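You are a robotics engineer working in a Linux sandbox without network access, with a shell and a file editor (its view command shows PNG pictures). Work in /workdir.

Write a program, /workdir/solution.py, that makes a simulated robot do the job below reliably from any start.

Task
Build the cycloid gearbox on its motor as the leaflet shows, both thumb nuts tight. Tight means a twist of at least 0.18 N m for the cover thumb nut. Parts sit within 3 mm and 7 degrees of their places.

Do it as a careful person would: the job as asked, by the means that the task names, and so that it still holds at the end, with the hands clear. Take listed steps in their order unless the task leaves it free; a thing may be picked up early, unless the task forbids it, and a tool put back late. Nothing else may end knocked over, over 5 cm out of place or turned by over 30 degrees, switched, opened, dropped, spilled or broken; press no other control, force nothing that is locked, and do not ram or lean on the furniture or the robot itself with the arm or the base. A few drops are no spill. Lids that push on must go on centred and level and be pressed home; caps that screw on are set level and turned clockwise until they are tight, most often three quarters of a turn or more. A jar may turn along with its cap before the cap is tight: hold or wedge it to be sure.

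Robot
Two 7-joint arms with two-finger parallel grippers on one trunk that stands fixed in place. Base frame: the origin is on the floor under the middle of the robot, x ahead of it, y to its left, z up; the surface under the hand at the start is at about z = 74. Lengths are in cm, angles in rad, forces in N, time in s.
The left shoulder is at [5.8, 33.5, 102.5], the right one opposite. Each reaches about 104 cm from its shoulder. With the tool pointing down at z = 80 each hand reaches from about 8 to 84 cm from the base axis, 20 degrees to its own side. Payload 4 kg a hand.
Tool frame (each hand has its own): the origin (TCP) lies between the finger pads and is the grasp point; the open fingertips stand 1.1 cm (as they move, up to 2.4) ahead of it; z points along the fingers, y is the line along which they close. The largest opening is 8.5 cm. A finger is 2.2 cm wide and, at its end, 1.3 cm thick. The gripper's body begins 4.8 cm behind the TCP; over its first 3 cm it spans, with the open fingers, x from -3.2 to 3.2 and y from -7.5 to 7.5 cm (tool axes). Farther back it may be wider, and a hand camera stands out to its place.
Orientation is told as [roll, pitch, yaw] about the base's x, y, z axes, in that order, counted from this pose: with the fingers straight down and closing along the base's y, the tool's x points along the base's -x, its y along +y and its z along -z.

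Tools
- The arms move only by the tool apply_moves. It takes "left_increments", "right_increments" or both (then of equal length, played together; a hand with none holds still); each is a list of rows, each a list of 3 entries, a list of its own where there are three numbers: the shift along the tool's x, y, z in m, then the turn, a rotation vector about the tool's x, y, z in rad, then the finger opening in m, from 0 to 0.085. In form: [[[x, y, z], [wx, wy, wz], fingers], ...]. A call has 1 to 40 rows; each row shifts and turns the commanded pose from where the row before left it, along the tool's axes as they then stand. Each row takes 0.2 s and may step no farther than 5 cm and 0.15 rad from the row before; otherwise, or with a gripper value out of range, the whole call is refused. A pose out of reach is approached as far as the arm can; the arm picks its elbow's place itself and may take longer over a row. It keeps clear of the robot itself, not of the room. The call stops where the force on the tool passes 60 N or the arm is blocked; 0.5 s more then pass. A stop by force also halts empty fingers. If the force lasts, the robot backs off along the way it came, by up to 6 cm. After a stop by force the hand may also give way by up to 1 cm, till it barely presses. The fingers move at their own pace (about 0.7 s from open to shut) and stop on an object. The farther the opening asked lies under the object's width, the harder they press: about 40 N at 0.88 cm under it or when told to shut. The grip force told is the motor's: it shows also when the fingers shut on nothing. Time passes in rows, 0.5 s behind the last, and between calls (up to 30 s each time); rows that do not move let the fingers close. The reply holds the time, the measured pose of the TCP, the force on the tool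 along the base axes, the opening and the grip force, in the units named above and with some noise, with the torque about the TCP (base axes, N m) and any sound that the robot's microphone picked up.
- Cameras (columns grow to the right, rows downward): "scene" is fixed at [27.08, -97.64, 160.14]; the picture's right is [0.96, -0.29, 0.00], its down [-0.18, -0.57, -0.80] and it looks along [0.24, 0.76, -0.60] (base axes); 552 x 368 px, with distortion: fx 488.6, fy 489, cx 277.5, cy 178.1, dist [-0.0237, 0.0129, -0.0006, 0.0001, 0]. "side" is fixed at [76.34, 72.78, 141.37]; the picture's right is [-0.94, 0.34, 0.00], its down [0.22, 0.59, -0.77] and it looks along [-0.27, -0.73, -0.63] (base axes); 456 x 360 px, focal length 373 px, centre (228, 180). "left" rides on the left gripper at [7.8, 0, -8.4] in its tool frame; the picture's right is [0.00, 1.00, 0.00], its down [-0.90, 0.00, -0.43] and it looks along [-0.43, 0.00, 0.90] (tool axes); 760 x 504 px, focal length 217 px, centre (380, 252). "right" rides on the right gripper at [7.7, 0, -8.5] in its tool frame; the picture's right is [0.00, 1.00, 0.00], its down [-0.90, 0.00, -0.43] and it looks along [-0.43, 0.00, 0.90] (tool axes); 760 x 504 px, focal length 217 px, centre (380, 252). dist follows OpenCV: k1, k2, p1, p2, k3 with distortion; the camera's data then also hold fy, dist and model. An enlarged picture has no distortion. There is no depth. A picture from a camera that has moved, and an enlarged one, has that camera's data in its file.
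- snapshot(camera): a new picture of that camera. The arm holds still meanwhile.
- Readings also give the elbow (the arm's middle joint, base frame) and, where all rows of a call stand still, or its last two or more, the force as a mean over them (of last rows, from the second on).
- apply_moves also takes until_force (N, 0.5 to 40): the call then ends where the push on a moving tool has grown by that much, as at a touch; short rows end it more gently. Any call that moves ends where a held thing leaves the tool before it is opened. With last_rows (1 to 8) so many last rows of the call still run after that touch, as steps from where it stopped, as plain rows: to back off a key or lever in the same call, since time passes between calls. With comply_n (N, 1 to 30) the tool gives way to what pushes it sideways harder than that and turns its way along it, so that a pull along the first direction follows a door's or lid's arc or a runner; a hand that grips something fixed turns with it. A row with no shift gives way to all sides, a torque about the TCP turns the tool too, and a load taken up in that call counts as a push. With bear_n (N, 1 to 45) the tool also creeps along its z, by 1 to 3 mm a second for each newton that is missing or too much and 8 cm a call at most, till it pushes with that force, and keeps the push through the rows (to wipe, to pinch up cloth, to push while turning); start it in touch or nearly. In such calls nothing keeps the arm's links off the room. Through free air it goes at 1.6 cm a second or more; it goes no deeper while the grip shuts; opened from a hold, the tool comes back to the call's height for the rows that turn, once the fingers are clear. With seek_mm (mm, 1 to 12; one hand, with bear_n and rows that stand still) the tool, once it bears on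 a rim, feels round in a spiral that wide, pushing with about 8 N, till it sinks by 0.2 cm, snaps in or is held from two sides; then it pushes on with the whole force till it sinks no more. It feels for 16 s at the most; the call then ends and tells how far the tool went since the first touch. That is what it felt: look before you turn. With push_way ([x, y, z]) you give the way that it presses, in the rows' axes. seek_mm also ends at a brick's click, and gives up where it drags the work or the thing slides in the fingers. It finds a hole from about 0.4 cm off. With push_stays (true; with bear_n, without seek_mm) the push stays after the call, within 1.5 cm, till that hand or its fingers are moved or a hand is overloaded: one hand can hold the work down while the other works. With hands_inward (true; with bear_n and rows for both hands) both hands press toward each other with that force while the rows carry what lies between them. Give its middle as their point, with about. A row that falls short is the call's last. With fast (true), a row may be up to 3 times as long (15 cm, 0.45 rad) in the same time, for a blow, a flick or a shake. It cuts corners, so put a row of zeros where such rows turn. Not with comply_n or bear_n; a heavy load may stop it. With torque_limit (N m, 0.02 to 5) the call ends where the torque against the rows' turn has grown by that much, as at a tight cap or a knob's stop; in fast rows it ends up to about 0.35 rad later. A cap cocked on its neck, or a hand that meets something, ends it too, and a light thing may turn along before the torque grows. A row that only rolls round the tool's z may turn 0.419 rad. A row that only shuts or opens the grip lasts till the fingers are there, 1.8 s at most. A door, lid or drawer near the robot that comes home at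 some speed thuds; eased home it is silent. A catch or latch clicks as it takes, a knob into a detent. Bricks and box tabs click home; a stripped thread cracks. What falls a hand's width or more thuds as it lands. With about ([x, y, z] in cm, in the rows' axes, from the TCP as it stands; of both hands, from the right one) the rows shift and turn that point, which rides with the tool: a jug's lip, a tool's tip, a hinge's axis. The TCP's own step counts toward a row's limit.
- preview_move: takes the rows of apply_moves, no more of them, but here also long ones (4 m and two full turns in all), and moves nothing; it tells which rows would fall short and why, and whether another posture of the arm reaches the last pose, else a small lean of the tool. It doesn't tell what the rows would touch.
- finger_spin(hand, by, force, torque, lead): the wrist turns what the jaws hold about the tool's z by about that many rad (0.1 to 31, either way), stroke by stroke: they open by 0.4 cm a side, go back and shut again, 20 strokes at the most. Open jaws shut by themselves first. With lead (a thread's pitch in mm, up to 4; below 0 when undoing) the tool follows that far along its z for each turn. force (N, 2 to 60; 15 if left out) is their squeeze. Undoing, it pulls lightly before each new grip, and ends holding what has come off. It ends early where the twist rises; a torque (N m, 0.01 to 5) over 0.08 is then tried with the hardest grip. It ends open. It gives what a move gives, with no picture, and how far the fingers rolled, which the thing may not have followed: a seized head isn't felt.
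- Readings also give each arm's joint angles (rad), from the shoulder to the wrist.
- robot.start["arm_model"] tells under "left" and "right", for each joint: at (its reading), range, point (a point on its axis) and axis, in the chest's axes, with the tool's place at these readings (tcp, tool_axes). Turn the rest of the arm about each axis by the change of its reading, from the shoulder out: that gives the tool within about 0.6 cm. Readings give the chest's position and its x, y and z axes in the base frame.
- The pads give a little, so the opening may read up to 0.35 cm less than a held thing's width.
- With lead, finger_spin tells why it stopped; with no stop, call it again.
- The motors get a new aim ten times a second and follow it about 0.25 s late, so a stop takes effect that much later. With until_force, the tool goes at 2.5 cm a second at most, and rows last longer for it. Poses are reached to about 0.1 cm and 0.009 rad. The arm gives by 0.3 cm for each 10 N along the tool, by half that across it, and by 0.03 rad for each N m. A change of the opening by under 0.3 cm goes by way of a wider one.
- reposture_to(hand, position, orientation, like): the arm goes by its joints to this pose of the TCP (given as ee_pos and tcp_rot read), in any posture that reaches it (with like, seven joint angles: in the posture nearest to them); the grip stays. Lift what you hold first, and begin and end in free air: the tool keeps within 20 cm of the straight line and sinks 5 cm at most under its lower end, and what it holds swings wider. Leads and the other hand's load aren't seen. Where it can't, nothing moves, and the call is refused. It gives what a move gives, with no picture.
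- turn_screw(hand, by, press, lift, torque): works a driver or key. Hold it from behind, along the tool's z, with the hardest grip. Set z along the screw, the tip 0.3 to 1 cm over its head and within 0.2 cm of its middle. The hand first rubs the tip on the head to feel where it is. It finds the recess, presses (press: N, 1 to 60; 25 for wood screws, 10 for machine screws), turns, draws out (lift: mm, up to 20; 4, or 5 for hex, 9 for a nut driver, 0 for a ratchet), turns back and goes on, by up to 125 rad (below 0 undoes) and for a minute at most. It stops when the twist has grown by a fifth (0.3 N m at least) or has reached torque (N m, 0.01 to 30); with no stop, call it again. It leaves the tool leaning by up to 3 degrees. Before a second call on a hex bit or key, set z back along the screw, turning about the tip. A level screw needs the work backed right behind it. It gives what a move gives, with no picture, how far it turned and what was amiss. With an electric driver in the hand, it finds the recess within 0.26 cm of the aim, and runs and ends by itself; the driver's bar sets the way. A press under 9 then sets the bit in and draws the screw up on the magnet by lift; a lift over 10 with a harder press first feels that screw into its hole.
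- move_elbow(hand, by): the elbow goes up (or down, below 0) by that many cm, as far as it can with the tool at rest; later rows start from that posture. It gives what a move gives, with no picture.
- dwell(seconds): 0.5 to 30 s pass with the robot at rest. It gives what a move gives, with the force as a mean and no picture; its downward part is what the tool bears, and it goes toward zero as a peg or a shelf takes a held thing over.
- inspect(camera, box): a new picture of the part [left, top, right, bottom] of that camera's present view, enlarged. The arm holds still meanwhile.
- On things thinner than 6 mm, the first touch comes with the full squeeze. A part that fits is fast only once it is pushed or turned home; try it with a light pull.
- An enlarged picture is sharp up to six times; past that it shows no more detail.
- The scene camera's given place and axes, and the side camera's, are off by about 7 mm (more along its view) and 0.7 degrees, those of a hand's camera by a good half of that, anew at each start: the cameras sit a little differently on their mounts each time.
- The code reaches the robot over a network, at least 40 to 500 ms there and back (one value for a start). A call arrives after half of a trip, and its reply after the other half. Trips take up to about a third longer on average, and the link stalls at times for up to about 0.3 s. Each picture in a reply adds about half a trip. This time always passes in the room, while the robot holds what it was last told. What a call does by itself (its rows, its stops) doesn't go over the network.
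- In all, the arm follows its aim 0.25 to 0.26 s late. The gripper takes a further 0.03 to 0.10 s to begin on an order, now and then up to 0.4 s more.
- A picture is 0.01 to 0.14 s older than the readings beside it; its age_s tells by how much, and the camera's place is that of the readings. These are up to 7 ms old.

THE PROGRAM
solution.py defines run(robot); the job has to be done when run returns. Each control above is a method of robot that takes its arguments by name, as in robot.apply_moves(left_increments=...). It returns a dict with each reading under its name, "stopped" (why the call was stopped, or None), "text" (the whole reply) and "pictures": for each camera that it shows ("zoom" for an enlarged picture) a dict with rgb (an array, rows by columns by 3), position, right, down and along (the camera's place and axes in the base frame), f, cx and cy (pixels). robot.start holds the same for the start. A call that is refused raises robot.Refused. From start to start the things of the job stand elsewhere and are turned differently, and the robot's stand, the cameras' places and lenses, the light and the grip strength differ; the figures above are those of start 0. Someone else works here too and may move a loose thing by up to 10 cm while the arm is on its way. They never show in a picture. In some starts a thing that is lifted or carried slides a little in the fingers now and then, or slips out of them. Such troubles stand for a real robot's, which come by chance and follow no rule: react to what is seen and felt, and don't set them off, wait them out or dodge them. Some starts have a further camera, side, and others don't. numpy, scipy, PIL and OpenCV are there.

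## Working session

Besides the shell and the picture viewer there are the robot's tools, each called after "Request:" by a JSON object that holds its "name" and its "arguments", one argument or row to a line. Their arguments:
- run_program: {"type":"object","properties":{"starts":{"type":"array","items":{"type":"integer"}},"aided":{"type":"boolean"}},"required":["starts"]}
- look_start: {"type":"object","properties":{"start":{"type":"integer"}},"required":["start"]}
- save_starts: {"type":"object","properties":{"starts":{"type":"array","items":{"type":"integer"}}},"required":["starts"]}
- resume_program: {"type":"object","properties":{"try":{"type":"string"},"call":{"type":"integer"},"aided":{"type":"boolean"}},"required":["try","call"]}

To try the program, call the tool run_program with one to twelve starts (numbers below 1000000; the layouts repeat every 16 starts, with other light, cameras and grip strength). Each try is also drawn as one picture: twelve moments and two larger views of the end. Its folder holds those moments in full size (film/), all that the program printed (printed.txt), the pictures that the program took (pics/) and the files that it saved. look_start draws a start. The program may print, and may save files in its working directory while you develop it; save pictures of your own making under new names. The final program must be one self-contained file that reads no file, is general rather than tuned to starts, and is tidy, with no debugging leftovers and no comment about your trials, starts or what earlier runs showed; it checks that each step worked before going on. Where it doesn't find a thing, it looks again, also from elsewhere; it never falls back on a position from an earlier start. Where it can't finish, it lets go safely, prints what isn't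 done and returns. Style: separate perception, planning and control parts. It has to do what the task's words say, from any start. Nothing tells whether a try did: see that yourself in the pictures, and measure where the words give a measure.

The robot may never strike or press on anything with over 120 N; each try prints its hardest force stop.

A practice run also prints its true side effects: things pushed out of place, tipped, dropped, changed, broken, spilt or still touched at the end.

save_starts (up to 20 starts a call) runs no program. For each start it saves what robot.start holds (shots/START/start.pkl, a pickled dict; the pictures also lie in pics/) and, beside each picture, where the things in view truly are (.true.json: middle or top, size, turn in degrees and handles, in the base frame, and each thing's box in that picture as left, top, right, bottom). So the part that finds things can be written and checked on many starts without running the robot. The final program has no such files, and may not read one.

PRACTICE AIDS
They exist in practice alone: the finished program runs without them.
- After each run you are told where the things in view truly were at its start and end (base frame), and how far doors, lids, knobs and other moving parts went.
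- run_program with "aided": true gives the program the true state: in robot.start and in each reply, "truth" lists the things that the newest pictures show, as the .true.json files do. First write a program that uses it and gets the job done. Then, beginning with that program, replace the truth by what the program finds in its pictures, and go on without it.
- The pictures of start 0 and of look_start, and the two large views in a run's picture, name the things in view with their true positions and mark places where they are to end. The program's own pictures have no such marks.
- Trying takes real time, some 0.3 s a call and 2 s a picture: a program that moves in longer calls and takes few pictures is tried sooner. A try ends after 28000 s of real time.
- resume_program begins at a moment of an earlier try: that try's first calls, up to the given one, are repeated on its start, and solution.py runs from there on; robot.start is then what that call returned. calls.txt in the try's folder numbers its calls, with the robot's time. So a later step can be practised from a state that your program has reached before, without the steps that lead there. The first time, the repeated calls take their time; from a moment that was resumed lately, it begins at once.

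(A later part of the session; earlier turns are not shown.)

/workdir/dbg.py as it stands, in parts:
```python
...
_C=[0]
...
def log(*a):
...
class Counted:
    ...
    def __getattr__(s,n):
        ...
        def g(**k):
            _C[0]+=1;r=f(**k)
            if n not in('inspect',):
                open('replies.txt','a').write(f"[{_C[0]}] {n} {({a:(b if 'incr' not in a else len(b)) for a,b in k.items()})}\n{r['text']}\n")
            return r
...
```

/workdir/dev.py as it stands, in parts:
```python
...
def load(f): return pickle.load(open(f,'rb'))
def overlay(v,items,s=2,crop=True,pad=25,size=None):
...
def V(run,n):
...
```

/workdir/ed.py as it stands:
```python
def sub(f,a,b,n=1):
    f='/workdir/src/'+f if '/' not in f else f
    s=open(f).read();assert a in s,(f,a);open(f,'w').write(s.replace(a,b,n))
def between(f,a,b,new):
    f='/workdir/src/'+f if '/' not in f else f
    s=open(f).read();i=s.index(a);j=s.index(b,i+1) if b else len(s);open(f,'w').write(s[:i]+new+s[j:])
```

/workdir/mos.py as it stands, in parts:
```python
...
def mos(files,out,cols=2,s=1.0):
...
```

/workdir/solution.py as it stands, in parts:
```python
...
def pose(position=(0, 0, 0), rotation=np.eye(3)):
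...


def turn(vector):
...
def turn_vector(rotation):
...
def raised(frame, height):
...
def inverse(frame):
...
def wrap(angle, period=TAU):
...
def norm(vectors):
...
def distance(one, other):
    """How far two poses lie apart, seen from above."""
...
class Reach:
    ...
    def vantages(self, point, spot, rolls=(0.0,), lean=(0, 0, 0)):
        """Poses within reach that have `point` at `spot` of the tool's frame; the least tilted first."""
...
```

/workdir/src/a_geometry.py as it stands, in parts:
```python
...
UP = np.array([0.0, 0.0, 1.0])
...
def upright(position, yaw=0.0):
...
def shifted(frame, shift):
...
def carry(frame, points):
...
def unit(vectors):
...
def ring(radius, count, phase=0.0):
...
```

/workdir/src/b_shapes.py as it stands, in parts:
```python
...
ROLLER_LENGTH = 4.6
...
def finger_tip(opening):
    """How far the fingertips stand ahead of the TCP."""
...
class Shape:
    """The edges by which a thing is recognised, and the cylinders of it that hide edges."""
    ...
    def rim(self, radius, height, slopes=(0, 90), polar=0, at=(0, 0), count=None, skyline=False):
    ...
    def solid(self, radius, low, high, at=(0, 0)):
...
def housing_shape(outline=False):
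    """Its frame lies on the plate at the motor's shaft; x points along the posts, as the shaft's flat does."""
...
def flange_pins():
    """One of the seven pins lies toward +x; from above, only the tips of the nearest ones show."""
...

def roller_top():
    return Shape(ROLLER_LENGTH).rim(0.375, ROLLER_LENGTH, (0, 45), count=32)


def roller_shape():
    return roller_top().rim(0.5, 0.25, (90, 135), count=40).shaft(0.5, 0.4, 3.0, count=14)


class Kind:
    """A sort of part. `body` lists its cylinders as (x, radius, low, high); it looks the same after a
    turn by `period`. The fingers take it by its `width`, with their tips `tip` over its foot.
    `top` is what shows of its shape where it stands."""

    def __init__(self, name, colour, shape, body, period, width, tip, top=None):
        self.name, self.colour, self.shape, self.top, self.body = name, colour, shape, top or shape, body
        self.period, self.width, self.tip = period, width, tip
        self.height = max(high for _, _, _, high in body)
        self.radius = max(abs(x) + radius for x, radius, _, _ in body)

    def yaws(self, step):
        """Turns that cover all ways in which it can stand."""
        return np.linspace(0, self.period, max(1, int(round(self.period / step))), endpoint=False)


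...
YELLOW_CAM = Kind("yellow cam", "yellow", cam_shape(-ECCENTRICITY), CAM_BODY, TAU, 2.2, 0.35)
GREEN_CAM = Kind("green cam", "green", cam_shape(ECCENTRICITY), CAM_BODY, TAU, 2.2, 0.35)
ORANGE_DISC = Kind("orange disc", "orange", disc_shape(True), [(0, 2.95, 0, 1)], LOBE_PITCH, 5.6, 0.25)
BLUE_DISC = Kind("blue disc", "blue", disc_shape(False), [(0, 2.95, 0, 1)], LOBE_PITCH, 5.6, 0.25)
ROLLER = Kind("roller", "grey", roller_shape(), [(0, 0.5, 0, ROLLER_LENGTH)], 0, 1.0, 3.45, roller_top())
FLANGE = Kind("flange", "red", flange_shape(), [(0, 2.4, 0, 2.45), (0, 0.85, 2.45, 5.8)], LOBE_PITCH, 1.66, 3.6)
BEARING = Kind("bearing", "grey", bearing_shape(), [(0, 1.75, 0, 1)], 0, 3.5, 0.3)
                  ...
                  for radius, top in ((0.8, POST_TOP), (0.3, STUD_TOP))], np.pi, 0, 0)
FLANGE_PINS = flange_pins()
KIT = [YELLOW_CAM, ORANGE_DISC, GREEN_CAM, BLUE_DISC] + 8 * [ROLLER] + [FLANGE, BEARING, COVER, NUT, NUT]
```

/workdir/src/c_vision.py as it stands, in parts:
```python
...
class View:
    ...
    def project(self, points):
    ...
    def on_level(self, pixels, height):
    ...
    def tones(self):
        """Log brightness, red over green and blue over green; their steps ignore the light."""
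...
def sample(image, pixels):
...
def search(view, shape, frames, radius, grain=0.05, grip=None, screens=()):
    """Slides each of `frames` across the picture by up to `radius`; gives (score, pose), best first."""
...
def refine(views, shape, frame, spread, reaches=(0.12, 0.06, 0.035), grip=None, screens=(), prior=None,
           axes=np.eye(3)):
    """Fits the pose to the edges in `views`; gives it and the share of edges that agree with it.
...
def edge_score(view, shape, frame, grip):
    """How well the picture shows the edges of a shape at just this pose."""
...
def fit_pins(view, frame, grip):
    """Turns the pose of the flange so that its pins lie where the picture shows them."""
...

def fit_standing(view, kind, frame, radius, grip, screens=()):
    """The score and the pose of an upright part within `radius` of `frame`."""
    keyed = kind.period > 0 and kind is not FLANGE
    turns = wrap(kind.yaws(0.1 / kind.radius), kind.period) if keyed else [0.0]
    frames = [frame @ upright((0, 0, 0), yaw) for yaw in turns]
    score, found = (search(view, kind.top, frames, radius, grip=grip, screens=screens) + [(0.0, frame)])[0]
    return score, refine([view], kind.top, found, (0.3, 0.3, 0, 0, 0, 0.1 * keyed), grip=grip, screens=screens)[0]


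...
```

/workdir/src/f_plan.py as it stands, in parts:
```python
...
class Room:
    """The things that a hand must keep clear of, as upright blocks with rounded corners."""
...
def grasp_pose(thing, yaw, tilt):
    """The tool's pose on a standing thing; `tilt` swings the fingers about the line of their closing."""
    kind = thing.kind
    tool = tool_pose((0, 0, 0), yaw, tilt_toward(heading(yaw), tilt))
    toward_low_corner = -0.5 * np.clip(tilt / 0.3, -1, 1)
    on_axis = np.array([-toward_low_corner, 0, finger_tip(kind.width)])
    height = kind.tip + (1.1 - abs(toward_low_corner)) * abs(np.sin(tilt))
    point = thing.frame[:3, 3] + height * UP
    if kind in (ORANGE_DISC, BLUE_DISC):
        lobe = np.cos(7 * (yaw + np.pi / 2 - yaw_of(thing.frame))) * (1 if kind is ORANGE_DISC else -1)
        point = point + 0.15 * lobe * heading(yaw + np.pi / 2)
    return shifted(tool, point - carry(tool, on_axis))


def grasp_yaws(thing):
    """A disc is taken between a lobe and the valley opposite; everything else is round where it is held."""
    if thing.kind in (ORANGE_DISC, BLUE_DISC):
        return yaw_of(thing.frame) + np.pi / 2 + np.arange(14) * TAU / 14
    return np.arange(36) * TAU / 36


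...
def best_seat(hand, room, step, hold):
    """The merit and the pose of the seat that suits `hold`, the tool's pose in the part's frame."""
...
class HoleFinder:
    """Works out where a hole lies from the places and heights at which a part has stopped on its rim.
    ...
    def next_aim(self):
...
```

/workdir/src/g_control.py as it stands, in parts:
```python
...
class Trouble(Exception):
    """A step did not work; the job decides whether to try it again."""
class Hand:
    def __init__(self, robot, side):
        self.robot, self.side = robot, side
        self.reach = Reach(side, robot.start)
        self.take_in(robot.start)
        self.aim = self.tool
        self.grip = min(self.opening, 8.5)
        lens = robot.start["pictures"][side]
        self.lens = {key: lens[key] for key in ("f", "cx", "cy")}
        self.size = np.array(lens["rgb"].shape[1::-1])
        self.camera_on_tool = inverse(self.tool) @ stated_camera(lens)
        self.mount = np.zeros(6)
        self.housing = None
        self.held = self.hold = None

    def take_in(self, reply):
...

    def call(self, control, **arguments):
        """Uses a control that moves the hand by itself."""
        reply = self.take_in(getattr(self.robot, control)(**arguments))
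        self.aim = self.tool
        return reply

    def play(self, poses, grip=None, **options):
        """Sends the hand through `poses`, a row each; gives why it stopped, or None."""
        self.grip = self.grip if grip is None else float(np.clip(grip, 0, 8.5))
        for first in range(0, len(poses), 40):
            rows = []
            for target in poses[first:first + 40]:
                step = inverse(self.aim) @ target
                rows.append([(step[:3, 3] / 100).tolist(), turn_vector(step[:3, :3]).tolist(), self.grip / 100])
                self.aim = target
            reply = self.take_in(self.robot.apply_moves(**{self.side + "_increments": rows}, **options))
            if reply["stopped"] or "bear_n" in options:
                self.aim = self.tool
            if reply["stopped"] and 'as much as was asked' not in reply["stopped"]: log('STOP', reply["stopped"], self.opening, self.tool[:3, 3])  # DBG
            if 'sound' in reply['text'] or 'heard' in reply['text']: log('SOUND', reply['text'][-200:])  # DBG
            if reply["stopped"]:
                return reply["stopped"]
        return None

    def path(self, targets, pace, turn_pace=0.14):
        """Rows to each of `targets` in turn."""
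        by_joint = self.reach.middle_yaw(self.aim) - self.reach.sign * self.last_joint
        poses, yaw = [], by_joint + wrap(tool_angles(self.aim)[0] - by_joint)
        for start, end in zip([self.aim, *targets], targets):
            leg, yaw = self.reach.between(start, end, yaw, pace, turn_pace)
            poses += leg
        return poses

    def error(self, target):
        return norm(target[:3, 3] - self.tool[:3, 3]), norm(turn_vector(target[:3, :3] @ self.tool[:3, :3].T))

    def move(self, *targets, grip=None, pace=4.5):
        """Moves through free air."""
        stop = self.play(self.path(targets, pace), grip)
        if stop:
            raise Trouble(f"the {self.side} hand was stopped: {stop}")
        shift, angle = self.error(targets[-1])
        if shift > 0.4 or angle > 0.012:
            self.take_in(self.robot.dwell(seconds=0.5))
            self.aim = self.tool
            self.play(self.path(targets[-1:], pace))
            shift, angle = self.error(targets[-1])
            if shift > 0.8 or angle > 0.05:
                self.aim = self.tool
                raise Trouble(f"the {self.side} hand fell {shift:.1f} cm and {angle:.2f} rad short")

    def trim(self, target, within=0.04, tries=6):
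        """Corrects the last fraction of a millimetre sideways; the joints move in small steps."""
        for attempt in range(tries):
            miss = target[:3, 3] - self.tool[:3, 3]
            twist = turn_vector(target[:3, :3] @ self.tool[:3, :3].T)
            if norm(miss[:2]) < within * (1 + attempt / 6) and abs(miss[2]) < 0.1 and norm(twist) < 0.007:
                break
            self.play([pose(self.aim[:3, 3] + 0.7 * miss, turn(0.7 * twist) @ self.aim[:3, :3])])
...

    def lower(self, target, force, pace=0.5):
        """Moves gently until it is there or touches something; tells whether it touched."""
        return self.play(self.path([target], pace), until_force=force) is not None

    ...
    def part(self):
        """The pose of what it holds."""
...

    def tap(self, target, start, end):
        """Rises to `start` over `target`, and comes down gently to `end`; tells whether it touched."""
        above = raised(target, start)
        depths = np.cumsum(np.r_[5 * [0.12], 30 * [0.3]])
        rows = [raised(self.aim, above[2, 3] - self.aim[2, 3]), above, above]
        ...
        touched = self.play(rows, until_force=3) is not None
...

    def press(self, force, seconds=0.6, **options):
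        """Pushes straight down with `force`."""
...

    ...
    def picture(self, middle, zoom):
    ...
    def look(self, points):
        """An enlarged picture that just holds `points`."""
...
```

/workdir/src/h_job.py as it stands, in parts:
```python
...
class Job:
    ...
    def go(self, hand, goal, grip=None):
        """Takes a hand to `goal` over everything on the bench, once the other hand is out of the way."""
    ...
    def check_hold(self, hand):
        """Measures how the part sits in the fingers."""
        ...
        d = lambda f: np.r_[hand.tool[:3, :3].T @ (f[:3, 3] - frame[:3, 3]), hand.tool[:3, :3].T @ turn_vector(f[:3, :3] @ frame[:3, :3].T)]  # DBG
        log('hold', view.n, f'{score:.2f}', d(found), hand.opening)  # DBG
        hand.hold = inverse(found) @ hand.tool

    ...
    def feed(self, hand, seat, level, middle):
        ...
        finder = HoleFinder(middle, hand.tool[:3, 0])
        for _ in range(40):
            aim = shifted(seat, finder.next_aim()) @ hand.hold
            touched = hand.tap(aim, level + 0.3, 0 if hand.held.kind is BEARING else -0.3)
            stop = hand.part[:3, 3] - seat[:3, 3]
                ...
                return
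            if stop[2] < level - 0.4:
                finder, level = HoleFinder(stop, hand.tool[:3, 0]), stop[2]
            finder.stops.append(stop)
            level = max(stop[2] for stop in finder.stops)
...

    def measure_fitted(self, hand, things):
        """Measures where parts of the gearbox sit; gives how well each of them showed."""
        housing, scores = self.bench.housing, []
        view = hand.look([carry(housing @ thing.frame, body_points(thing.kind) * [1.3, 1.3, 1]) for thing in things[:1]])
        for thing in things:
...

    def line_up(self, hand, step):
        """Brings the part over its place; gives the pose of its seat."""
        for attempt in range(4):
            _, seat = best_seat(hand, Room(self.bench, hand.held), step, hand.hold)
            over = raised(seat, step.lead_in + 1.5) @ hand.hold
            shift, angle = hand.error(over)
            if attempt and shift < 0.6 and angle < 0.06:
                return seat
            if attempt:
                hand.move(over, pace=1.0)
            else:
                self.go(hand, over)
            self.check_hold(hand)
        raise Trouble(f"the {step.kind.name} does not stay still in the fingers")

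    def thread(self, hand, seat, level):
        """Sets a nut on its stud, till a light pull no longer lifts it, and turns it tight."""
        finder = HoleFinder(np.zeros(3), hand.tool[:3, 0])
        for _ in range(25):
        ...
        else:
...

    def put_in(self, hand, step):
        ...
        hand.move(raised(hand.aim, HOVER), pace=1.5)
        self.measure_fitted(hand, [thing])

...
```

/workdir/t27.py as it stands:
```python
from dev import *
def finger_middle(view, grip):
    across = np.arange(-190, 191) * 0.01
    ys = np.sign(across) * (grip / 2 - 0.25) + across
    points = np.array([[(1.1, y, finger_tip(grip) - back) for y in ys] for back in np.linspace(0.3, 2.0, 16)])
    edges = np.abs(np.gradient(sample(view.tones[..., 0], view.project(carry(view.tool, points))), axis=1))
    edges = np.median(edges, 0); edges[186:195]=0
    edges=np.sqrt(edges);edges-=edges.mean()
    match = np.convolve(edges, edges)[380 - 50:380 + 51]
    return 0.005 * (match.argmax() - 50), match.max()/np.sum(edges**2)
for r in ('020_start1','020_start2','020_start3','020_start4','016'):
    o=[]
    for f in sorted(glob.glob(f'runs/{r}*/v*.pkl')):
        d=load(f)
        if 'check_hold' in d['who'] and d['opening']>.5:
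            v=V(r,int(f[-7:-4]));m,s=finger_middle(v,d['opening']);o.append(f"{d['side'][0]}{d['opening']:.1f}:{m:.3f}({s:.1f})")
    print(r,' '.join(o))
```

```bash
cd /workdir; cat > t28.py <<'E'
from dev import *
exec(open('t27.py').read().split('for r in')[0].split('\n',1)[1])
TOP=Shape(4.6).rim(0.375,4.6,(0,45),count=32).rim(0.5,4.48,(45,90),count=40)
FOOT=Shape(0).rim(0.5,0.25,(90,135),count=64).solid(.5,.25,4.5)
xs=np.arange(-.8,.81,.02);tiles=[]
for r in ('020_start1','020_start2','020_start3','020_start4','016'):
    k=0
    for f in sorted(glob.glob(f'runs/{r}*/v*.pkl')):
        d=load(f)
        if 'check_hold' in d['who'] and .5<d['opening']<1.2:
            n=int(f[-7:-4]);v=V(r,n);g=d['opening'];m,_=finger_middle(v,g)
            tilt=np.arcsin(np.clip(v.tool[2,0],-1,1));tl=-0.5*np.clip(tilt/.3,-1,1)
            T=v.tool;p=carry(T,[0,m,finger_tip(1.0)]);h=3.45+(1.1-abs(tl))*abs(np.sin(tilt))
            best=None
            f0=upright(p-h*UP);ax=unit(T[:3,0]*[1,1,0])
            st=np.array([edge_score(v,TOP,shifted(f0,x*ax),g) for x in xs]);sf=np.array([edge_score(v,FOOT,shifted(f0,x*ax),g) for x in xs])
            def pk(s):
                i=[j for j in np.argsort(-s) if 0<j<len(s)-1 and s[j]>=s[j-1] and s[j]>=s[j+1]][:3];return ' '.join(f'{xs[j]:5.2f}({s[j]:.2f})' for j in i)
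            print(r[-2:],n,f'{tilt:5.2f}','top',pk(st),' foot',pk(sf))
            k+=1
            if k in(1,4) or (r[-1]=='1' and n in(56,58)):
                a=overlay(v,[(TOP,shifted(f0,xs[st.argmax()]*ax),g),(FOOT,shifted(f0,xs[sf.argmax()]*ax),g)],s=2,pad=22);tiles.append(cv2.resize(a,None,fx=700/a.shape[0],fy=700/a.shape[0]))
mos(tiles[:12],'v/a.png',6,.85)
E
python3 t28.py
```

```text
t1 43  0.00 top  0.16(0.42) -0.12(0.26)  0.24(0.25)  foot  0.20(0.70)  0.40(0.29)  0.50(0.23)
t1 44 -0.08 top  0.22(0.49) -0.10(0.34) -0.04(0.33)  foot -0.10(0.62)  0.66(0.35)  0.74(0.27)
t1 45 -0.02 top  0.18(0.40)  0.26(0.30)  0.22(0.29)  foot  0.14(0.70)  0.54(0.26) -0.62(0.23)
t1 48  0.01 top  0.22(0.45) -0.04(0.32)  0.30(0.27)  foot  0.24(0.81)  0.52(0.29)  0.38(0.24)
t1 49 -0.01 top  0.24(0.45) -0.02(0.36) -0.10(0.27)  foot  0.20(0.81)  0.46(0.40)  0.54(0.38)
t1 52  0.00 top  0.18(0.42) -0.06(0.28)  0.28(0.23)  foot  0.20(0.55) -0.44(0.13) -0.04(0.13)
t1 53 -0.09 top  0.24(0.45) -0.02(0.27) -0.56(0.21)  foot -0.10(0.70)  0.52(0.39)  0.26(0.37)
t1 56  0.01 top  0.18(0.41)  0.26(0.32) -0.08(0.28)  foot -0.66(0.24) -0.58(0.24) -0.78(0.22)
t1 57  0.04 top  0.12(0.38)  0.20(0.38) -0.14(0.33)  foot  0.34(0.42) -0.68(0.24) -0.48(0.23)
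t1 58 -0.02 top  0.20(0.46) -0.04(0.30)  0.30(0.23)  foot  0.14(0.23)  0.64(0.20) -0.24(0.10)
t1 59 -0.13 top  0.28(0.40)  0.02(0.29)  0.20(0.27)  foot -0.22(0.54)  0.56(0.39) -0.62(0.14)
t2 37  0.09 top -0.16(0.48)  0.58(0.26) -0.60(0.24)  foot -0.12(0.45)  0.34(0.36)  0.44(0.27)
t2 40  0.09 top -0.18(0.46) -0.64(0.28) -0.40(0.24)  foot -0.14(0.52)  0.48(0.51)  0.52(0.48)
t2 41  0.10 top -0.20(0.47) -0.42(0.29) -0.12(0.28)  foot -0.12(0.38)  0.54(0.27)  0.20(0.26)
t2 44  0.00 top -0.04(0.39)  0.04(0.28)  0.68(0.19)  foot -0.04(0.25) -0.78(0.15) -0.70(0.15)
t2 47 -0.00 top -0.14(0.38)  0.60(0.23) -0.38(0.21)  foot -0.02(0.27) -0.12(0.27) -0.72(0.20)
t2 48 -0.02 top -0.14(0.37)  0.62(0.25)  0.68(0.19)  foot -0.10(0.28) -0.20(0.25) -0.26(0.21)
t2 51 -0.00 top -0.08(0.42)  0.62(0.22) -0.34(0.18)  foot -0.10(0.33) -0.78(0.14)  0.60(0.12)
t2 54 -0.00 top -0.08(0.37)  0.66(0.23) -0.32(0.20)  foot -0.04(0.32) -0.66(0.19) -0.78(0.19)
t2 55  0.03 top -0.14(0.32)  0.58(0.23) -0.38(0.19)  foot  0.06(0.30) -0.58(0.13) -0.62(0.13)
t2 56 -0.01 top -0.08(0.35)  0.64(0.22) -0.32(0.22)  foot -0.06(0.36) -0.50(0.18) -0.76(0.17)
t2 59  0.00 top -0.10(0.41)  0.64(0.22) -0.34(0.18)  foot -0.06(0.48)  0.26(0.27) -0.70(0.15)
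t3 37  0.10 top -0.06(0.40) -0.12(0.33) -0.32(0.27)  foot -0.06(0.55) -0.10(0.53) -0.70(0.24)
t3 38  0.10 top -0.08(0.43) -0.38(0.26) -0.32(0.26)  foot -0.06(0.42)  0.68(0.37) -0.48(0.18)
t3 39  0.10 top -0.10(0.39) -0.32(0.30) -0.36(0.27)  foot -0.08(0.41)  0.62(0.40) -0.68(0.23)
t3 40  0.10 top -0.08(0.42) -0.12(0.38) -0.38(0.28)  foot -0.08(0.49)  0.60(0.32) -0.62(0.19)
t4 38  0.00 top  0.16(0.43) -0.12(0.27)  0.08(0.21)  foot  0.22(0.84)  0.76(0.51)  0.42(0.36)
t4 41  0.00 top  0.20(0.44) -0.52(0.27) -0.48(0.26)  foot  0.24(0.80)  0.36(0.29)  0.40(0.27)
t4 42 -0.02 top  0.20(0.53) -0.04(0.46) -0.76(0.34)  foot  0.20(0.85)  0.42(0.45) -0.54(0.25)
t4 45  0.00 top  0.10(0.40) -0.14(0.23)  0.72(0.22)  foot  0.12(0.54) -0.60(0.19) -0.72(0.16)
t4 48 -0.00 top  0.12(0.39)  0.20(0.28) -0.12(0.26)  foot  0.16(0.27) -0.76(0.22) -0.62(0.21)
t4 49 -0.03 top  0.12(0.46) -0.10(0.30)  0.06(0.23)  foot  0.08(0.63)  0.36(0.31)  0.32(0.30)
t4 50 -0.02 top  0.14(0.42) -0.12(0.29) -0.56(0.12)  foot  0.10(0.38) -0.66(0.18)  0.62(0.15)
t4 51 -0.02 top  0.14(0.50) -0.12(0.31)  0.78(0.23)  foot  0.10(0.81)  0.40(0.31)  0.78(0.29)
16 37 -0.00 top  0.10(0.44)  0.18(0.25) -0.14(0.24)  foot  0.16(0.47)  0.44(0.32) -0.60(0.27)
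16 40  0.00 top  0.24(0.45)  0.00(0.28)  0.46(0.21)  foot  0.26(0.55) -0.04(0.17)  0.02(0.16)
16 43 -0.00 top  0.20(0.47) -0.04(0.26)  0.44(0.24)  foot  0.26(0.42) -0.70(0.22) -0.48(0.20)
16 46  0.00 top  0.20(0.50) -0.04(0.26)  0.40(0.19)  foot  0.26(0.77) -0.28(0.19) -0.32(0.18)
16 49 -0.00 top  0.30(0.50)  0.38(0.36)  0.06(0.24)  foot  0.28(0.32) -0.12(0.16) -0.40(0.16)
16 52  0.00 top  0.36(0.45)  0.10(0.26)  0.06(0.22)  foot  0.38(0.38) -0.08(0.10) -0.04(0.10)
16 55 -0.00 top  0.22(0.45)  0.30(0.36) -0.04(0.28)  foot  0.26(0.66)  0.46(0.27) -0.44(0.13)
16 58 -0.00 top  0.28(0.49)  0.36(0.42)  0.20(0.30)  foot  0.30(0.43) -0.58(0.19) -0.78(0.17)
```

View /workdir/v/a.png

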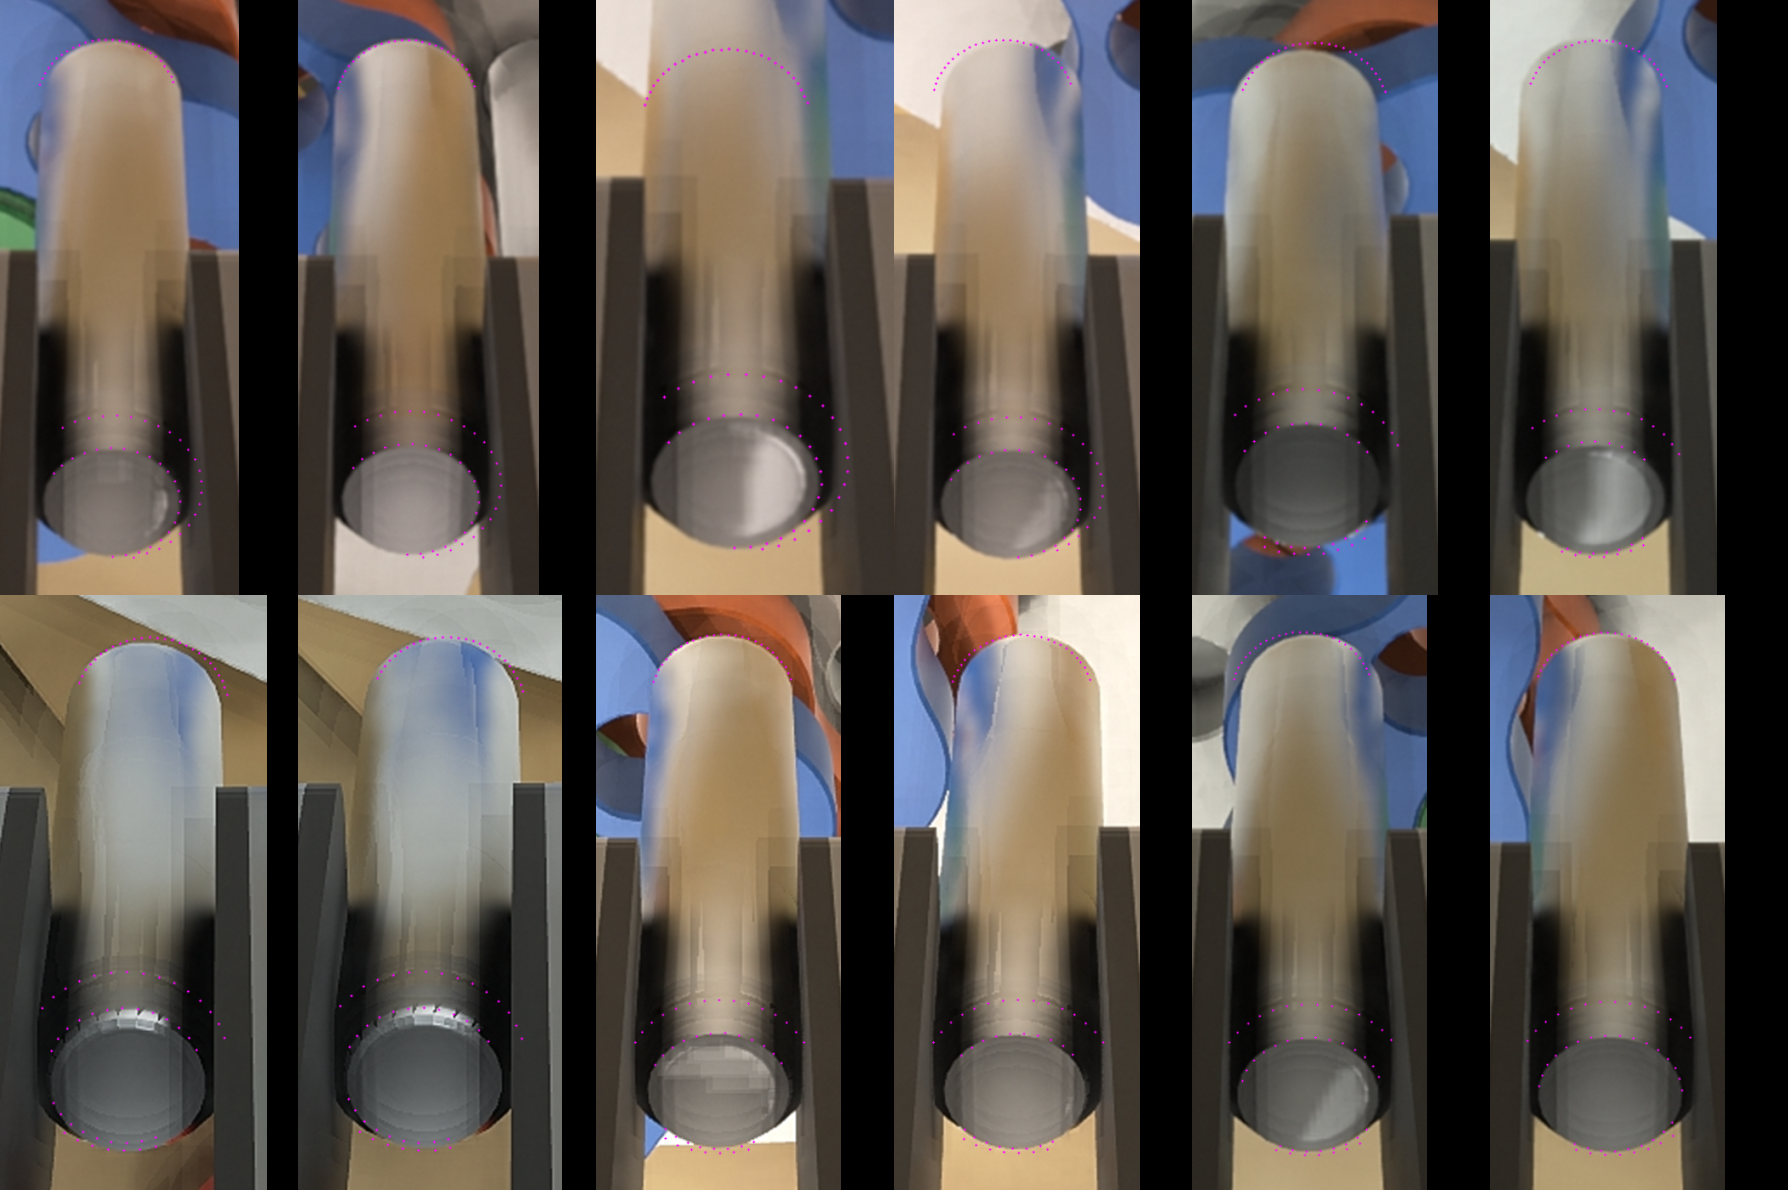

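```bash
cd /workdir; cat > t29.py <<'E'
from dev import *
exec(open('t27.py').read().split('for r in')[0].split('\n',1)[1])
TOP=Shape(4.6).rim(0.375,4.6,(0,45),count=32)
C=[(.5,.25),(.46,.17),(.43,.11),(.40,.05),(.375,0)]
F=[Shape(0).rim(r,z,(90,135),count=64).solid(r,z,4.5) for r,z in C]
xs=np.arange(-.4,.51,.02);R=[]
for r in ('020_start1','020_start2','020_start3','020_start4','016'):
    for f in sorted(glob.glob(f'runs/{r}*/v*.pkl')):
        d=load(f);n=int(f[-7:-4])
        if 'examine' in d['who'] and d['opening']<2.4:
            v=V(r,n);c=v.on_level(v.centre*0+[380,252],d['housing'][2,3]-6.2+2.9);c[2]=d['housing'][2,3]-5.6
            s,g=fit_standing(v,ROLLER,upright(c),1.5,d['opening']);t=v.tones[...,2]-v.tones[...,1]
            u=v.project(carry(g,ring(.2,8)+4.6*UP))[None];print(r[-1],n,f'{s:.2f} {np.median(sample(t,u))-np.median(t):.2f}',end=' | ')
        if 'check_hold' in d['who'] and .5<d['opening']<1.2:
            v=V(r,n);g=d['opening'];m,_=finger_middle(v,g)
            T=v.tool;p=carry(T,[0,m,finger_tip(1.0)])
            if abs(T[2,0])>.01: continue
            f0=upright(p-3.45*UP);ax=unit(T[:3,0]*[1,1,0])
            st=np.array([edge_score(v,TOP,shifted(f0,x*ax),g) for x in xs]);row=[]
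            for s in F:
                sf=np.array([edge_score(v,s,shifted(f0,x*ax),g) for x in xs]);row+=[sf.max(),xs[sf.argmax()]-xs[st.argmax()]]
            R.append(row+[st.max()])
R=np.array(R);print();print(np.median(R,0),R[:,1::2].T)
E
python3 t29.py
```

```text
1 42 0.78 0.45 | 1 47 0.73 0.41 | 1 51 0.74 0.43 | 1 55 0.71 0.41 | 2 36 0.68 0.44 | 2 39 0.69 0.36 | 2 43 0.66 0.44 | 2 46 0.70 0.45 | 2 50 0.67 0.43 | 2 53 0.68 0.45 | 2 58 0.72 0.36 | 2 61 0.88 -0.27 | 2 62 0.81 -0.23 | 3 36 0.79 0.39 | 4 37 0.77 0.45 | 4 40 0.72 0.42 | 4 44 0.72 0.43 | 4 47 0.73 0.44 | 6 36 0.75 0.46 | 6 39 0.82 0.43 | 6 42 0.82 0.38 | 6 45 0.82 0.44 | 6 48 0.81 0.45 | 6 51 0.81 0.45 | 6 54 0.83 0.41 | 6 57 0.81 0.34 | 
[0.475 0.03  0.506 0.04  0.497 0.04  0.504 0.04  0.478 0.04  0.684] [[ 0.04  0.02 -0.04  0.02 -0.58  0.02  0.02  0.    0.04  0.04  0.06  0.06  0.02  0.04  0.06  0.02  0.06  0.06 -0.02  0.04  0.04  0.02]
 [ 0.04  0.04 -0.02  0.02  0.02  0.04  0.02  0.    0.04  0.04  0.06  0.08  0.04  0.02  0.02  0.02  0.06  0.06  0.    0.06  0.04  0.04]
 [ 0.04  0.04 -0.02  0.02  0.02  0.02  0.02  0.02  0.04  0.04  0.08  0.08  0.04  0.02  0.04  0.02  0.06  0.06  0.02  0.06  0.04  0.04]
 [ 0.04  0.04 -0.02  0.02  0.02  0.04  0.02  0.02  0.02  0.04  0.08  0.1   0.02  0.02  0.04  0.04  0.06  0.06  0.02  0.06  0.06  0.04]
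 [ 0.04  0.04 -0.02  0.04  0.02  0.04  0.02  0.02  0.02  0.04  0.08  0.1   0.04  0.04  0.04  0.04  0.06  0.08  0.02  0.04  0.04  0.06]]
```

```bash
cd /workdir; cat > e1.py <<'E'
from ed import *
between('b_shapes.py','def roller_top():','class Kind:','''def roller_top():
    return Shape(ROLLER_LENGTH).solid(0.5, 0.3, 4.3).rim(0.375, ROLLER_LENGTH, (0, 45), count=32)


def roller_foot():
    return Shape(0.0).solid(0.45, 0.12, 4.5).rim(0.45, 0.12, (90, 135), count=64)


''')
between('b_shapes.py','class Kind:','        self.period, self.width','''class Kind:
    """A sort of part. `body` lists its cylinders as (x, radius, low, high); it looks the same after a
    turn by `period`. The fingers take it by its `width`, with their tips `tip` over its foot."""

    def __init__(self, name, colour, shape, body, period, width, tip):
        self.name, self.colour, self.shape, self.body = name, colour, shape, body
''')
sub('b_shapes.py','roller_shape(), [(0, 0.5, 0, ROLLER_LENGTH)], 0, 1.0, 3.45, roller_top())','roller_top(), [(0, 0.5, 0, ROLLER_LENGTH)], 0, 1.0, 3.45)')
sub('b_shapes.py','FLANGE_PINS = flange_pins()','FLANGE_PINS, ROLLER_FOOT = flange_pins(), roller_foot()\nCAMS, DISCS = (YELLOW_CAM, GREEN_CAM), (ORANGE_DISC, BLUE_DISC)')
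between('c_vision.py','def fit_standing(',None,'''def finger_middle(view, grip):
    """Where along the tool's y the picture shows the middle between the fingers."""
    across = np.arange(-190, 191) * 0.01
    points = [[(1.1, y, finger_tip(grip) - back) for y in across + np.sign(across) * (grip / 2 - 0.25)]
              for back in np.linspace(0.3, 2.0, 16)]
    brightness = sample(view.tones[..., 0], view.project(carry(view.tool, points)))
    edges = np.sqrt(np.median(np.abs(np.gradient(brightness, axis=1)), 0)) * (np.abs(across) > 0.045)
    edges -= edges.mean()
    return 0.005 * (np.convolve(edges, edges)[330:431].argmax() - 50)


def greyness(view, frame):
    """By how much the top of a roller at `frame` is greyer than the rest of the picture."""
    blue_over_red = view.tones[..., 2] - view.tones[..., 1]
    spots = view.project(carry(frame, ring(0.2, 8) + ROLLER_LENGTH * UP))
    return np.median(sample(blue_over_red, spots[None])) - np.median(blue_over_red[::4, ::4])


def fit_standing(view, kind, frame, radius, grip, screens=()):
    """The score and the pose of an upright part within `radius` of `frame`."""
    keyed = kind.period > 0 and kind is not FLANGE
    turns = wrap(kind.yaws(0.1 / kind.radius), kind.period) if keyed else [0.0]
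    frames = [frame @ upright((0, 0, 0), yaw) for yaw in turns]
    if kind is ROLLER and radius > 0.6:
        steps = np.arange(0.3 - radius, radius, 0.6)
        results = search(view, kind.shape, [shifted(frame, (x, y, 0)) for x in steps for y in steps], 0.4, grip=grip)
        results = (result for result in results if greyness(view, result[1]) > 0.12)
    else:
        results = iter(search(view, kind.shape, frames, radius, grip=grip, screens=screens))
    score, found = next(results, (0.0, frame))
    return score, refine([view], kind.shape, found, (0.3, 0.3, 0, 0, 0, 0.1 * keyed), grip=grip, screens=screens)[0]


def fit_roller_in_hand(view, frame, grip):
    """Finds each end of the roller along the pads; the foot is likelier where it hangs as it did."""
    across = np.cross(view.tool[:3, 1], frame[:3, 2])
    shifts = np.arange(-50, 51) * 0.02

    def end(shape, expected, doubt):
        scores = np.array([edge_score(view, shape, shifted(frame, shift * across), grip) for shift in shifts])
        best = (scores - doubt * (1 - np.exp(-((shifts - expected) / 0.12) ** 2))).argmax()
        near = np.maximum(scores - 0.7 * scores[best], 1e-6) * (np.abs(shifts - shifts[best]) < 0.05)
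        return scores[best], np.average(shifts, weights=near)

    score, top = end(ROLLER.shape, 0.0, 0.05)
    clarity, foot = end(ROLLER_FOOT, top, 0.22)
    foot = top + (foot - top) * np.clip((clarity - 0.15) / 0.15, 0, 1)
    swing = turn(np.cross(frame[:3, 2], across) * (top - foot) / ROLLER_LENGTH)
    return score, pose(frame[:3, 3] + foot * across, swing @ frame[:3, :3])


def fit_in_hand(view, kind, frame, grip):
    """The score and the pose of a part that sits between the fingers about at `frame`.

    It may have slid along the pads or turned; a tall part may also have swung about the line of closing."""
    axes = view.tool[:3, :3]
    if kind not in DISCS:
        off_middle = carry(inverse(view.tool), carry(frame, kind.tip * UP))[1] - finger_middle(view, grip)
        frame = shifted(frame, -off_middle * axes[:, 1])
    if kind is ROLLER:
        return fit_roller_in_hand(view, frame, grip)
    pivot, tall = carry(frame, kind.shape.middle), kind is FLANGE
    keyed = kind.period > 0 and not tall
    swings = np.arange(-3, 4) * 0.04 if tall else [0.0]
    spins = np.arange(-3, 4) * 0.08 / kind.radius if keyed else [0.0]
    frames = [pose(pivot + slide * axes[:, 0], turn(swing * axes[:, 1]) @ turn(spin * frame[:3, 2]))
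              @ shifted(frame, -pivot) for slide in np.arange(-2, 3) * 0.25 for swing in swings for spin in spins]
    score, found = (search(view, kind.shape, frames, 0.14, grip=grip) + [(0.0, frame)])[0]
    level = turn(np.cross(axes[:, 2], -frame[:3, 2])) @ axes
    spread = (0.3, 0.3, 0, 0, 0.1 * tall, 0.1 * keyed)
    found = refine([view], kind.shape, found, spread, grip=grip, prior=frame, axes=level)[0]
    return score, fit_pins(view, found, grip) if kind is FLANGE else found


''')
sub('f_plan.py','if kind in (ORANGE_DISC, BLUE_DISC):','if kind in DISCS:')
sub('f_plan.py','if thing.kind in (ORANGE_DISC, BLUE_DISC):','if thing.kind in DISCS:')
# control
sub('g_control.py','''        self.aim = self.tool
        self.grip = min(''','''        self.aim, self.checks = self.tool, 1
        self.grip = min(''')
between('g_control.py','    def call(self','    def path(','''    def call(self, control, **arguments):
        """Uses a control that moves the hand by itself."""
        reply = self.take_in(getattr(self.robot, control)(**arguments))
        self.aim, self.checks = self.tool, 1
        return reply

    def check_aim(self):
        """The joints settle a little off their aim each time, so `aim` follows the mean of the readings."""
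        self.checks = min(self.checks + 1, 5)
        twist = turn_vector(self.tool[:3, :3] @ self.aim[:3, :3].T)
        self.aim = pose(self.aim[:3, 3] + (self.tool - self.aim)[:3, 3] / self.checks,
                        turn(twist / self.checks) @ self.aim[:3, :3])

    def play(self, poses, grip=None, **options):
        """Sends the hand through `poses`, a row each; gives why it stopped, or None."""
        self.grip = self.grip if grip is None else float(np.clip(grip, 0, 8.5))
        for first in range(0, len(poses), 40):
            rows = []
            for target in poses[first:first + 40]:
                step = inverse(self.aim) @ target
                rows.append([(step[:3, 3] / 100).tolist(), turn_vector(step[:3, :3]).tolist(), self.grip / 100])
                self.aim = target
            reply = self.take_in(self.robot.apply_moves(**{self.side + "_increments": rows}, **options))
            if reply["stopped"] and 'as much as was asked' not in reply["stopped"]: log('STOP', reply["stopped"], self.opening, self.tool[:3, 3])  # DBG
            if 'sound' in reply['text'] or 'heard' in reply['text']: log('SOUND', reply['text'][-200:])  # DBG
            if reply["stopped"] and "until_force" in options and distance(self.aim, self.tool) < 0.3:
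                self.aim = raised(self.aim, self.tool[2, 3] - self.aim[2, 3])
            elif reply["stopped"] or "bear_n" in options:
                self.aim, self.checks = self.tool, 1
            if reply["stopped"]:
                return reply["stopped"]
        return None

''')
between('g_control.py','    def move(self','    def lower(','''    def move(self, *targets, grip=None, pace=4.5):
        """Moves through free air, and lets the arm come to rest."""
        for limits in ((0.35, 0.015), (0.8, 0.05)):
            stop = self.play(self.path(targets, pace) + 3 * [targets[-1]], grip)
            if stop:
                raise Trouble(f"the {self.side} hand was stopped: {stop}")
            shift, angle = self.error(targets[-1])
            log('    moved', (self.tool - self.aim)[:3, 3], round(angle, 3))  # DBG
            if shift < limits[0] and angle < limits[1]:
                return self.check_aim()
            self.aim, self.checks, targets = self.tool, 1, targets[-1:]
        raise Trouble(f"the {self.side} hand fell {shift:.1f} cm and {angle:.2f} rad short")

    def trim(self, target, within=0.07, tries=4):
        """Corrects the last fraction of a millimetre."""
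        for _ in range(tries):
            miss = target[:3, 3] - self.tool[:3, 3]
            if norm(miss[:2]) < within and abs(miss[2]) < 0.1:
                break
            self.play([shifted(self.aim, 0.7 * miss)])

''')
between('g_control.py','    def tap(self','    def press(','''    def tap(self, target, start, end, force=3):
        """Rises to `start` over `target`, and comes down gently to `end`; tells whether it touched."""
        above = raised(target, start)
        depths = np.cumsum(np.r_[5 * [0.12], 30 * [0.3]])
        rows = [raised(self.aim, above[2, 3] - self.aim[2, 3]), above, above]
        rows += [raised(above, -depth) for depth in depths[depths < start - end]] + [raised(target, end)]
        touched = self.play(rows, until_force=force) is not None
        self.aim = shifted(self.aim, (self.tool - self.aim)[:3, 3] * [0.2, 0.2, 0])
        return touched

''')
between('h_job.py','    def line_up(','    def thread(','''    def line_up(self, hand, step):
        """Brings the part over its place; gives the pose of its seat."""
        def choose():
            merit, seat = best_seat(hand, Room(self.bench, hand.held), step, hand.hold)
            if not np.isfinite(merit):
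                raise Trouble(f"no room for the fingers with the {step.kind.name}")
            return seat

        seat = choose()
        self.go(hand, raised(seat, step.lead_in + 1.5) @ hand.hold)
        self.check_hold(hand)
        if step.kind is FLANGE:
            seat = choose()
            hand.move(raised(seat, step.lead_in + 1.5) @ hand.hold)
            self.check_hold(hand)
        return seat

''')
sub('h_job.py','''        for _ in range(40):
            aim = shifted(seat, finder.next_aim()) @ hand.hold
            touched = hand.tap(aim, level + 0.3, 0 if hand.held.kind is BEARING else -0.3)''','''        force = 8 if hand.held.kind in CAMS else 3
        for _ in range(40):
            aim = shifted(seat, finder.next_aim()) @ hand.hold
            touched = hand.tap(aim, level + 0.3, 0 if hand.held.kind is BEARING else -0.3, force)''')
sub('h_job.py','''            if stop[2] < level - 0.4:
                finder, level = HoleFinder(stop, hand.tool[:3, 0]), stop[2]''','''            if stop[2] < level - 0.4:
                finder, level = HoleFinder(stop, hand.tool[:3, 0]), stop[2]
                force = force if hand.held.kind is ROLLER else 8''')
sub('h_job.py','''        view = hand.look([carry(housing @ thing.frame''','''        if things[0].kind in CAMS + DISCS:
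            self.go(hand, next(hand.reach.vantages(carry(housing, (1.5, 0, 0)), (7.8, 0, 9))))
        view = hand.look([carry(housing @ thing.frame''')
sub('h_job.py','''        self.measure_fitted(hand, [thing])''','''        self.measure_fitted(hand, self.bench.fitted[:-3:-1] if thing.kind in DISCS else [thing])''')
sub('h_job.py','''        log('hold', view.n, f'{score:.2f}', d(found), hand.opening)  # DBG''','''        log('hold', view.n, f'{score:.2f}', d(found), hand.opening, 'middle', finger_middle(view, hand.opening), 'abs', carry(inverse(hand.tool), found[:3, 3]))  # DBG
        H2, a = refine([view], housing_shape(), self.bench.housing, (.3, .3, 0, 0, 0, .02), grip=hand.opening, screens=[(kind.shape, found)]); log('   local', (H2 - self.bench.housing)[:3, 3], round(a, 2))  # DBG''')
E
python3 e1.py
cat >> dbg.py <<'E'
def truth_of(r,names=('cam','disc')):
    t=r.get('truth',[]);t=t.get('things',[]) if isinstance(t,dict) else t
    return [(x['name'][:6],x['centre'],x['yaw'],x['tilt']) for x in t if any(n in x['name'] for n in names) and x['centre'][2]>79.5]
E
python3 - <<'E'
s=open('/workdir/dbg.py').read()
s=s.replace("            if n not in('inspect',):","            if n=='inspect' and 'truth' in r and _C[0]>55:\n                t=truth_of(r,('cam','disc','flange','bearing','cover','nut'))\n                if t: log('      truth',t)\n            if n not in('inspect',):")
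open('/workdir/dbg.py','w').write(s)
E
./mk.sh 17; python3 -c "import ast;ast.parse(open('solution.py').read())"; python3 - <<'E'
from dev import *
for r,ns in (('020_start1',(43,48,52,56,58)),('020_start4',(48,49,50,51)),('020_start2',(44,47,54))):
    for n in ns:
        v=V(r,n);f=upright(carry(v.tool,[0,0,finger_tip(1.)])-3.45*UP)
        import time;t=time.time();s,g=fit_in_hand(v,ROLLER,f,v.d['opening']);print(r,n,round(s,2),carry(inverse(v.tool),g[:3,3]),turn_vector(g[:3,:3]),round(time.time()-t,2))
for n in (58,61,62):
    v=V('020_start2',n);d=v.d;c=v.on_level([380,252],d['housing'][2,3]-6.2+2.9);c[2]=d['housing'][2,3]-5.6
    t=time.time();s,g=fit_standing(v,ROLLER,upright(c),1.5,d['opening']);print(s,g[:3,3]-c,time.time()-t)
E
```

```text
020_start1 43 0.69 [ 0.183 -0.102  5.85 ] [ 0.002 -0.006  0.   ] 0.41
020_start1 48 0.71 [ 0.226 -0.095  5.851] [ 0.007 -0.001  0.   ] 0.36
020_start1 52 0.68 [ 0.183 -0.11   5.85 ] [ 0.002 -0.004  0.   ] 0.33
020_start1 56 0.66 [ 0.153 -0.117  5.851] [-0.  0.  0.] 0.35
020_start1 58 0.71 [ 0.226 -0.124  5.846] [-0.001  0.013  0.   ] 0.34
020_start4 48 0.6 [ 0.142 -0.014  5.849] [-0.    -0.003  0.   ] 0.31
020_start4 49 0.71 [ 0.176 -0.001  5.846] [-0.014 -0.005  0.   ] 0.35
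020_start4 50 0.64 [0.168 0.001 5.847] [0.001 0.006 0.   ] 0.35
020_start4 51 0.76 [0.183 0.014 5.847] [-0.003 -0.001  0.   ] 0.39
020_start2 44 0.6 [-0.06  -0.065  5.85 ] [ 0.    -0.001  0.   ] 0.36
020_start2 47 0.65 [-0.137 -0.036  5.85 ] [ 0. -0.  0.] 0.34
020_start2 54 0.6 [-0.048 -0.045  5.85 ] [ 0.002 -0.002  0.   ] 0.31
0.7424286842346192 [-1.252  1.492  0.   ] 0.07891345024108887
0.7747754454612732 [ 0.628  0.206 -0.   ] 0.1528308391571045
0.5560239904067096 [-0.703 -1.626  0.   ] 0.08486747741699219
```

Request:
{"name": "run_program", "arguments": {
  "starts": [0],
  "aided": true
}}

```text
start 0: the program ran to its end; ended at 214 s after 86 calls; force stops 0; side effects: none; picture: runs/024_start0/film.png
truly, at the start (base frame, cm): yellow cam middle [71.2, -3.4, 74.6], turned -17.0 degrees; orange lobed disc middle [55.8, 7.6, 74.5], turned -151.0 degrees; green cam middle [44.6, -10.2, 74.6], turned -2.0 degrees; blue lobed disc middle [49.3, 23.2, 74.5], turned -172.0 degrees; ring roller middle [46.0, -24.9, 76.9], turned -71.0 degrees; ring roller middle [47.3, -28.9, 76.9], turned -71.0 degrees; ring roller middle [48.6, -32.9, 76.9], turned -71.0 degrees; ring roller middle [50.0, -36.9, 76.9], turned -71.0 degrees; ring roller middle [50.7, -23.3, 76.9], turned -71.0 degrees; ring roller middle [52.0, -27.3, 76.9], turned -71.0 degrees; ring roller middle [53.4, -31.3, 76.9], turned -71.0 degrees; ring roller middle [54.7, -35.3, 76.9], turned -71.0 degrees; output flange middle [59.8, 38.6, 76.9], turned 89.0 degrees; ball bearing middle [64.2, -19.1, 74.5], turned -109.0 degrees; gearbox cover middle [76.2, -24.8, 74.9], turned 56.0 degrees; cover thumb nut middle [55.9, 21.9, 74.7], turned 172.0 degrees
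truly, at the end (base frame, cm): yellow cam middle [58.4, -6.2, 80.8], turned -92.0 degrees; orange lobed disc middle [52.8, 4.5, 75.0], turned -134.0 degrees; green cam middle [44.6, -10.2, 74.6], turned -2.0 degrees; blue lobed disc middle [49.3, 23.2, 74.5], turned -172.0 degrees; ring roller middle [46.0, -24.9, 76.9], turned -71.0 degrees; ring roller middle [47.3, -28.9, 76.9], turned -71.0 degrees; ring roller middle [48.6, -32.9, 76.9], turned -71.0 degrees; ring roller middle [50.0, -36.9, 76.9], turned -71.0 degrees; ring roller middle [50.7, -23.3, 76.9], turned -71.0 degrees; ring roller middle [52.0, -27.3, 76.9], turned -71.0 degrees; ring roller middle [53.4, -31.3, 76.9], turned -71.0 degrees; ring roller middle [54.7, -35.3, 76.9], turned -71.0 degrees; output flange middle [59.8, 38.6, 76.9], turned 89.0 degrees; ball bearing middle [64.2, -19.1, 74.5], turned -109.0 degrees; gearbox cover middle [76.2, -24.8, 74.9], turned 56.0 degrees; cover thumb nut middle [55.9, 21.9, 74.7], turned 172.0 degrees
gave up the right hand was stopped: stopped in row 11 (right hand): the held thing left the tool; the commanded pose is now the measured one
```

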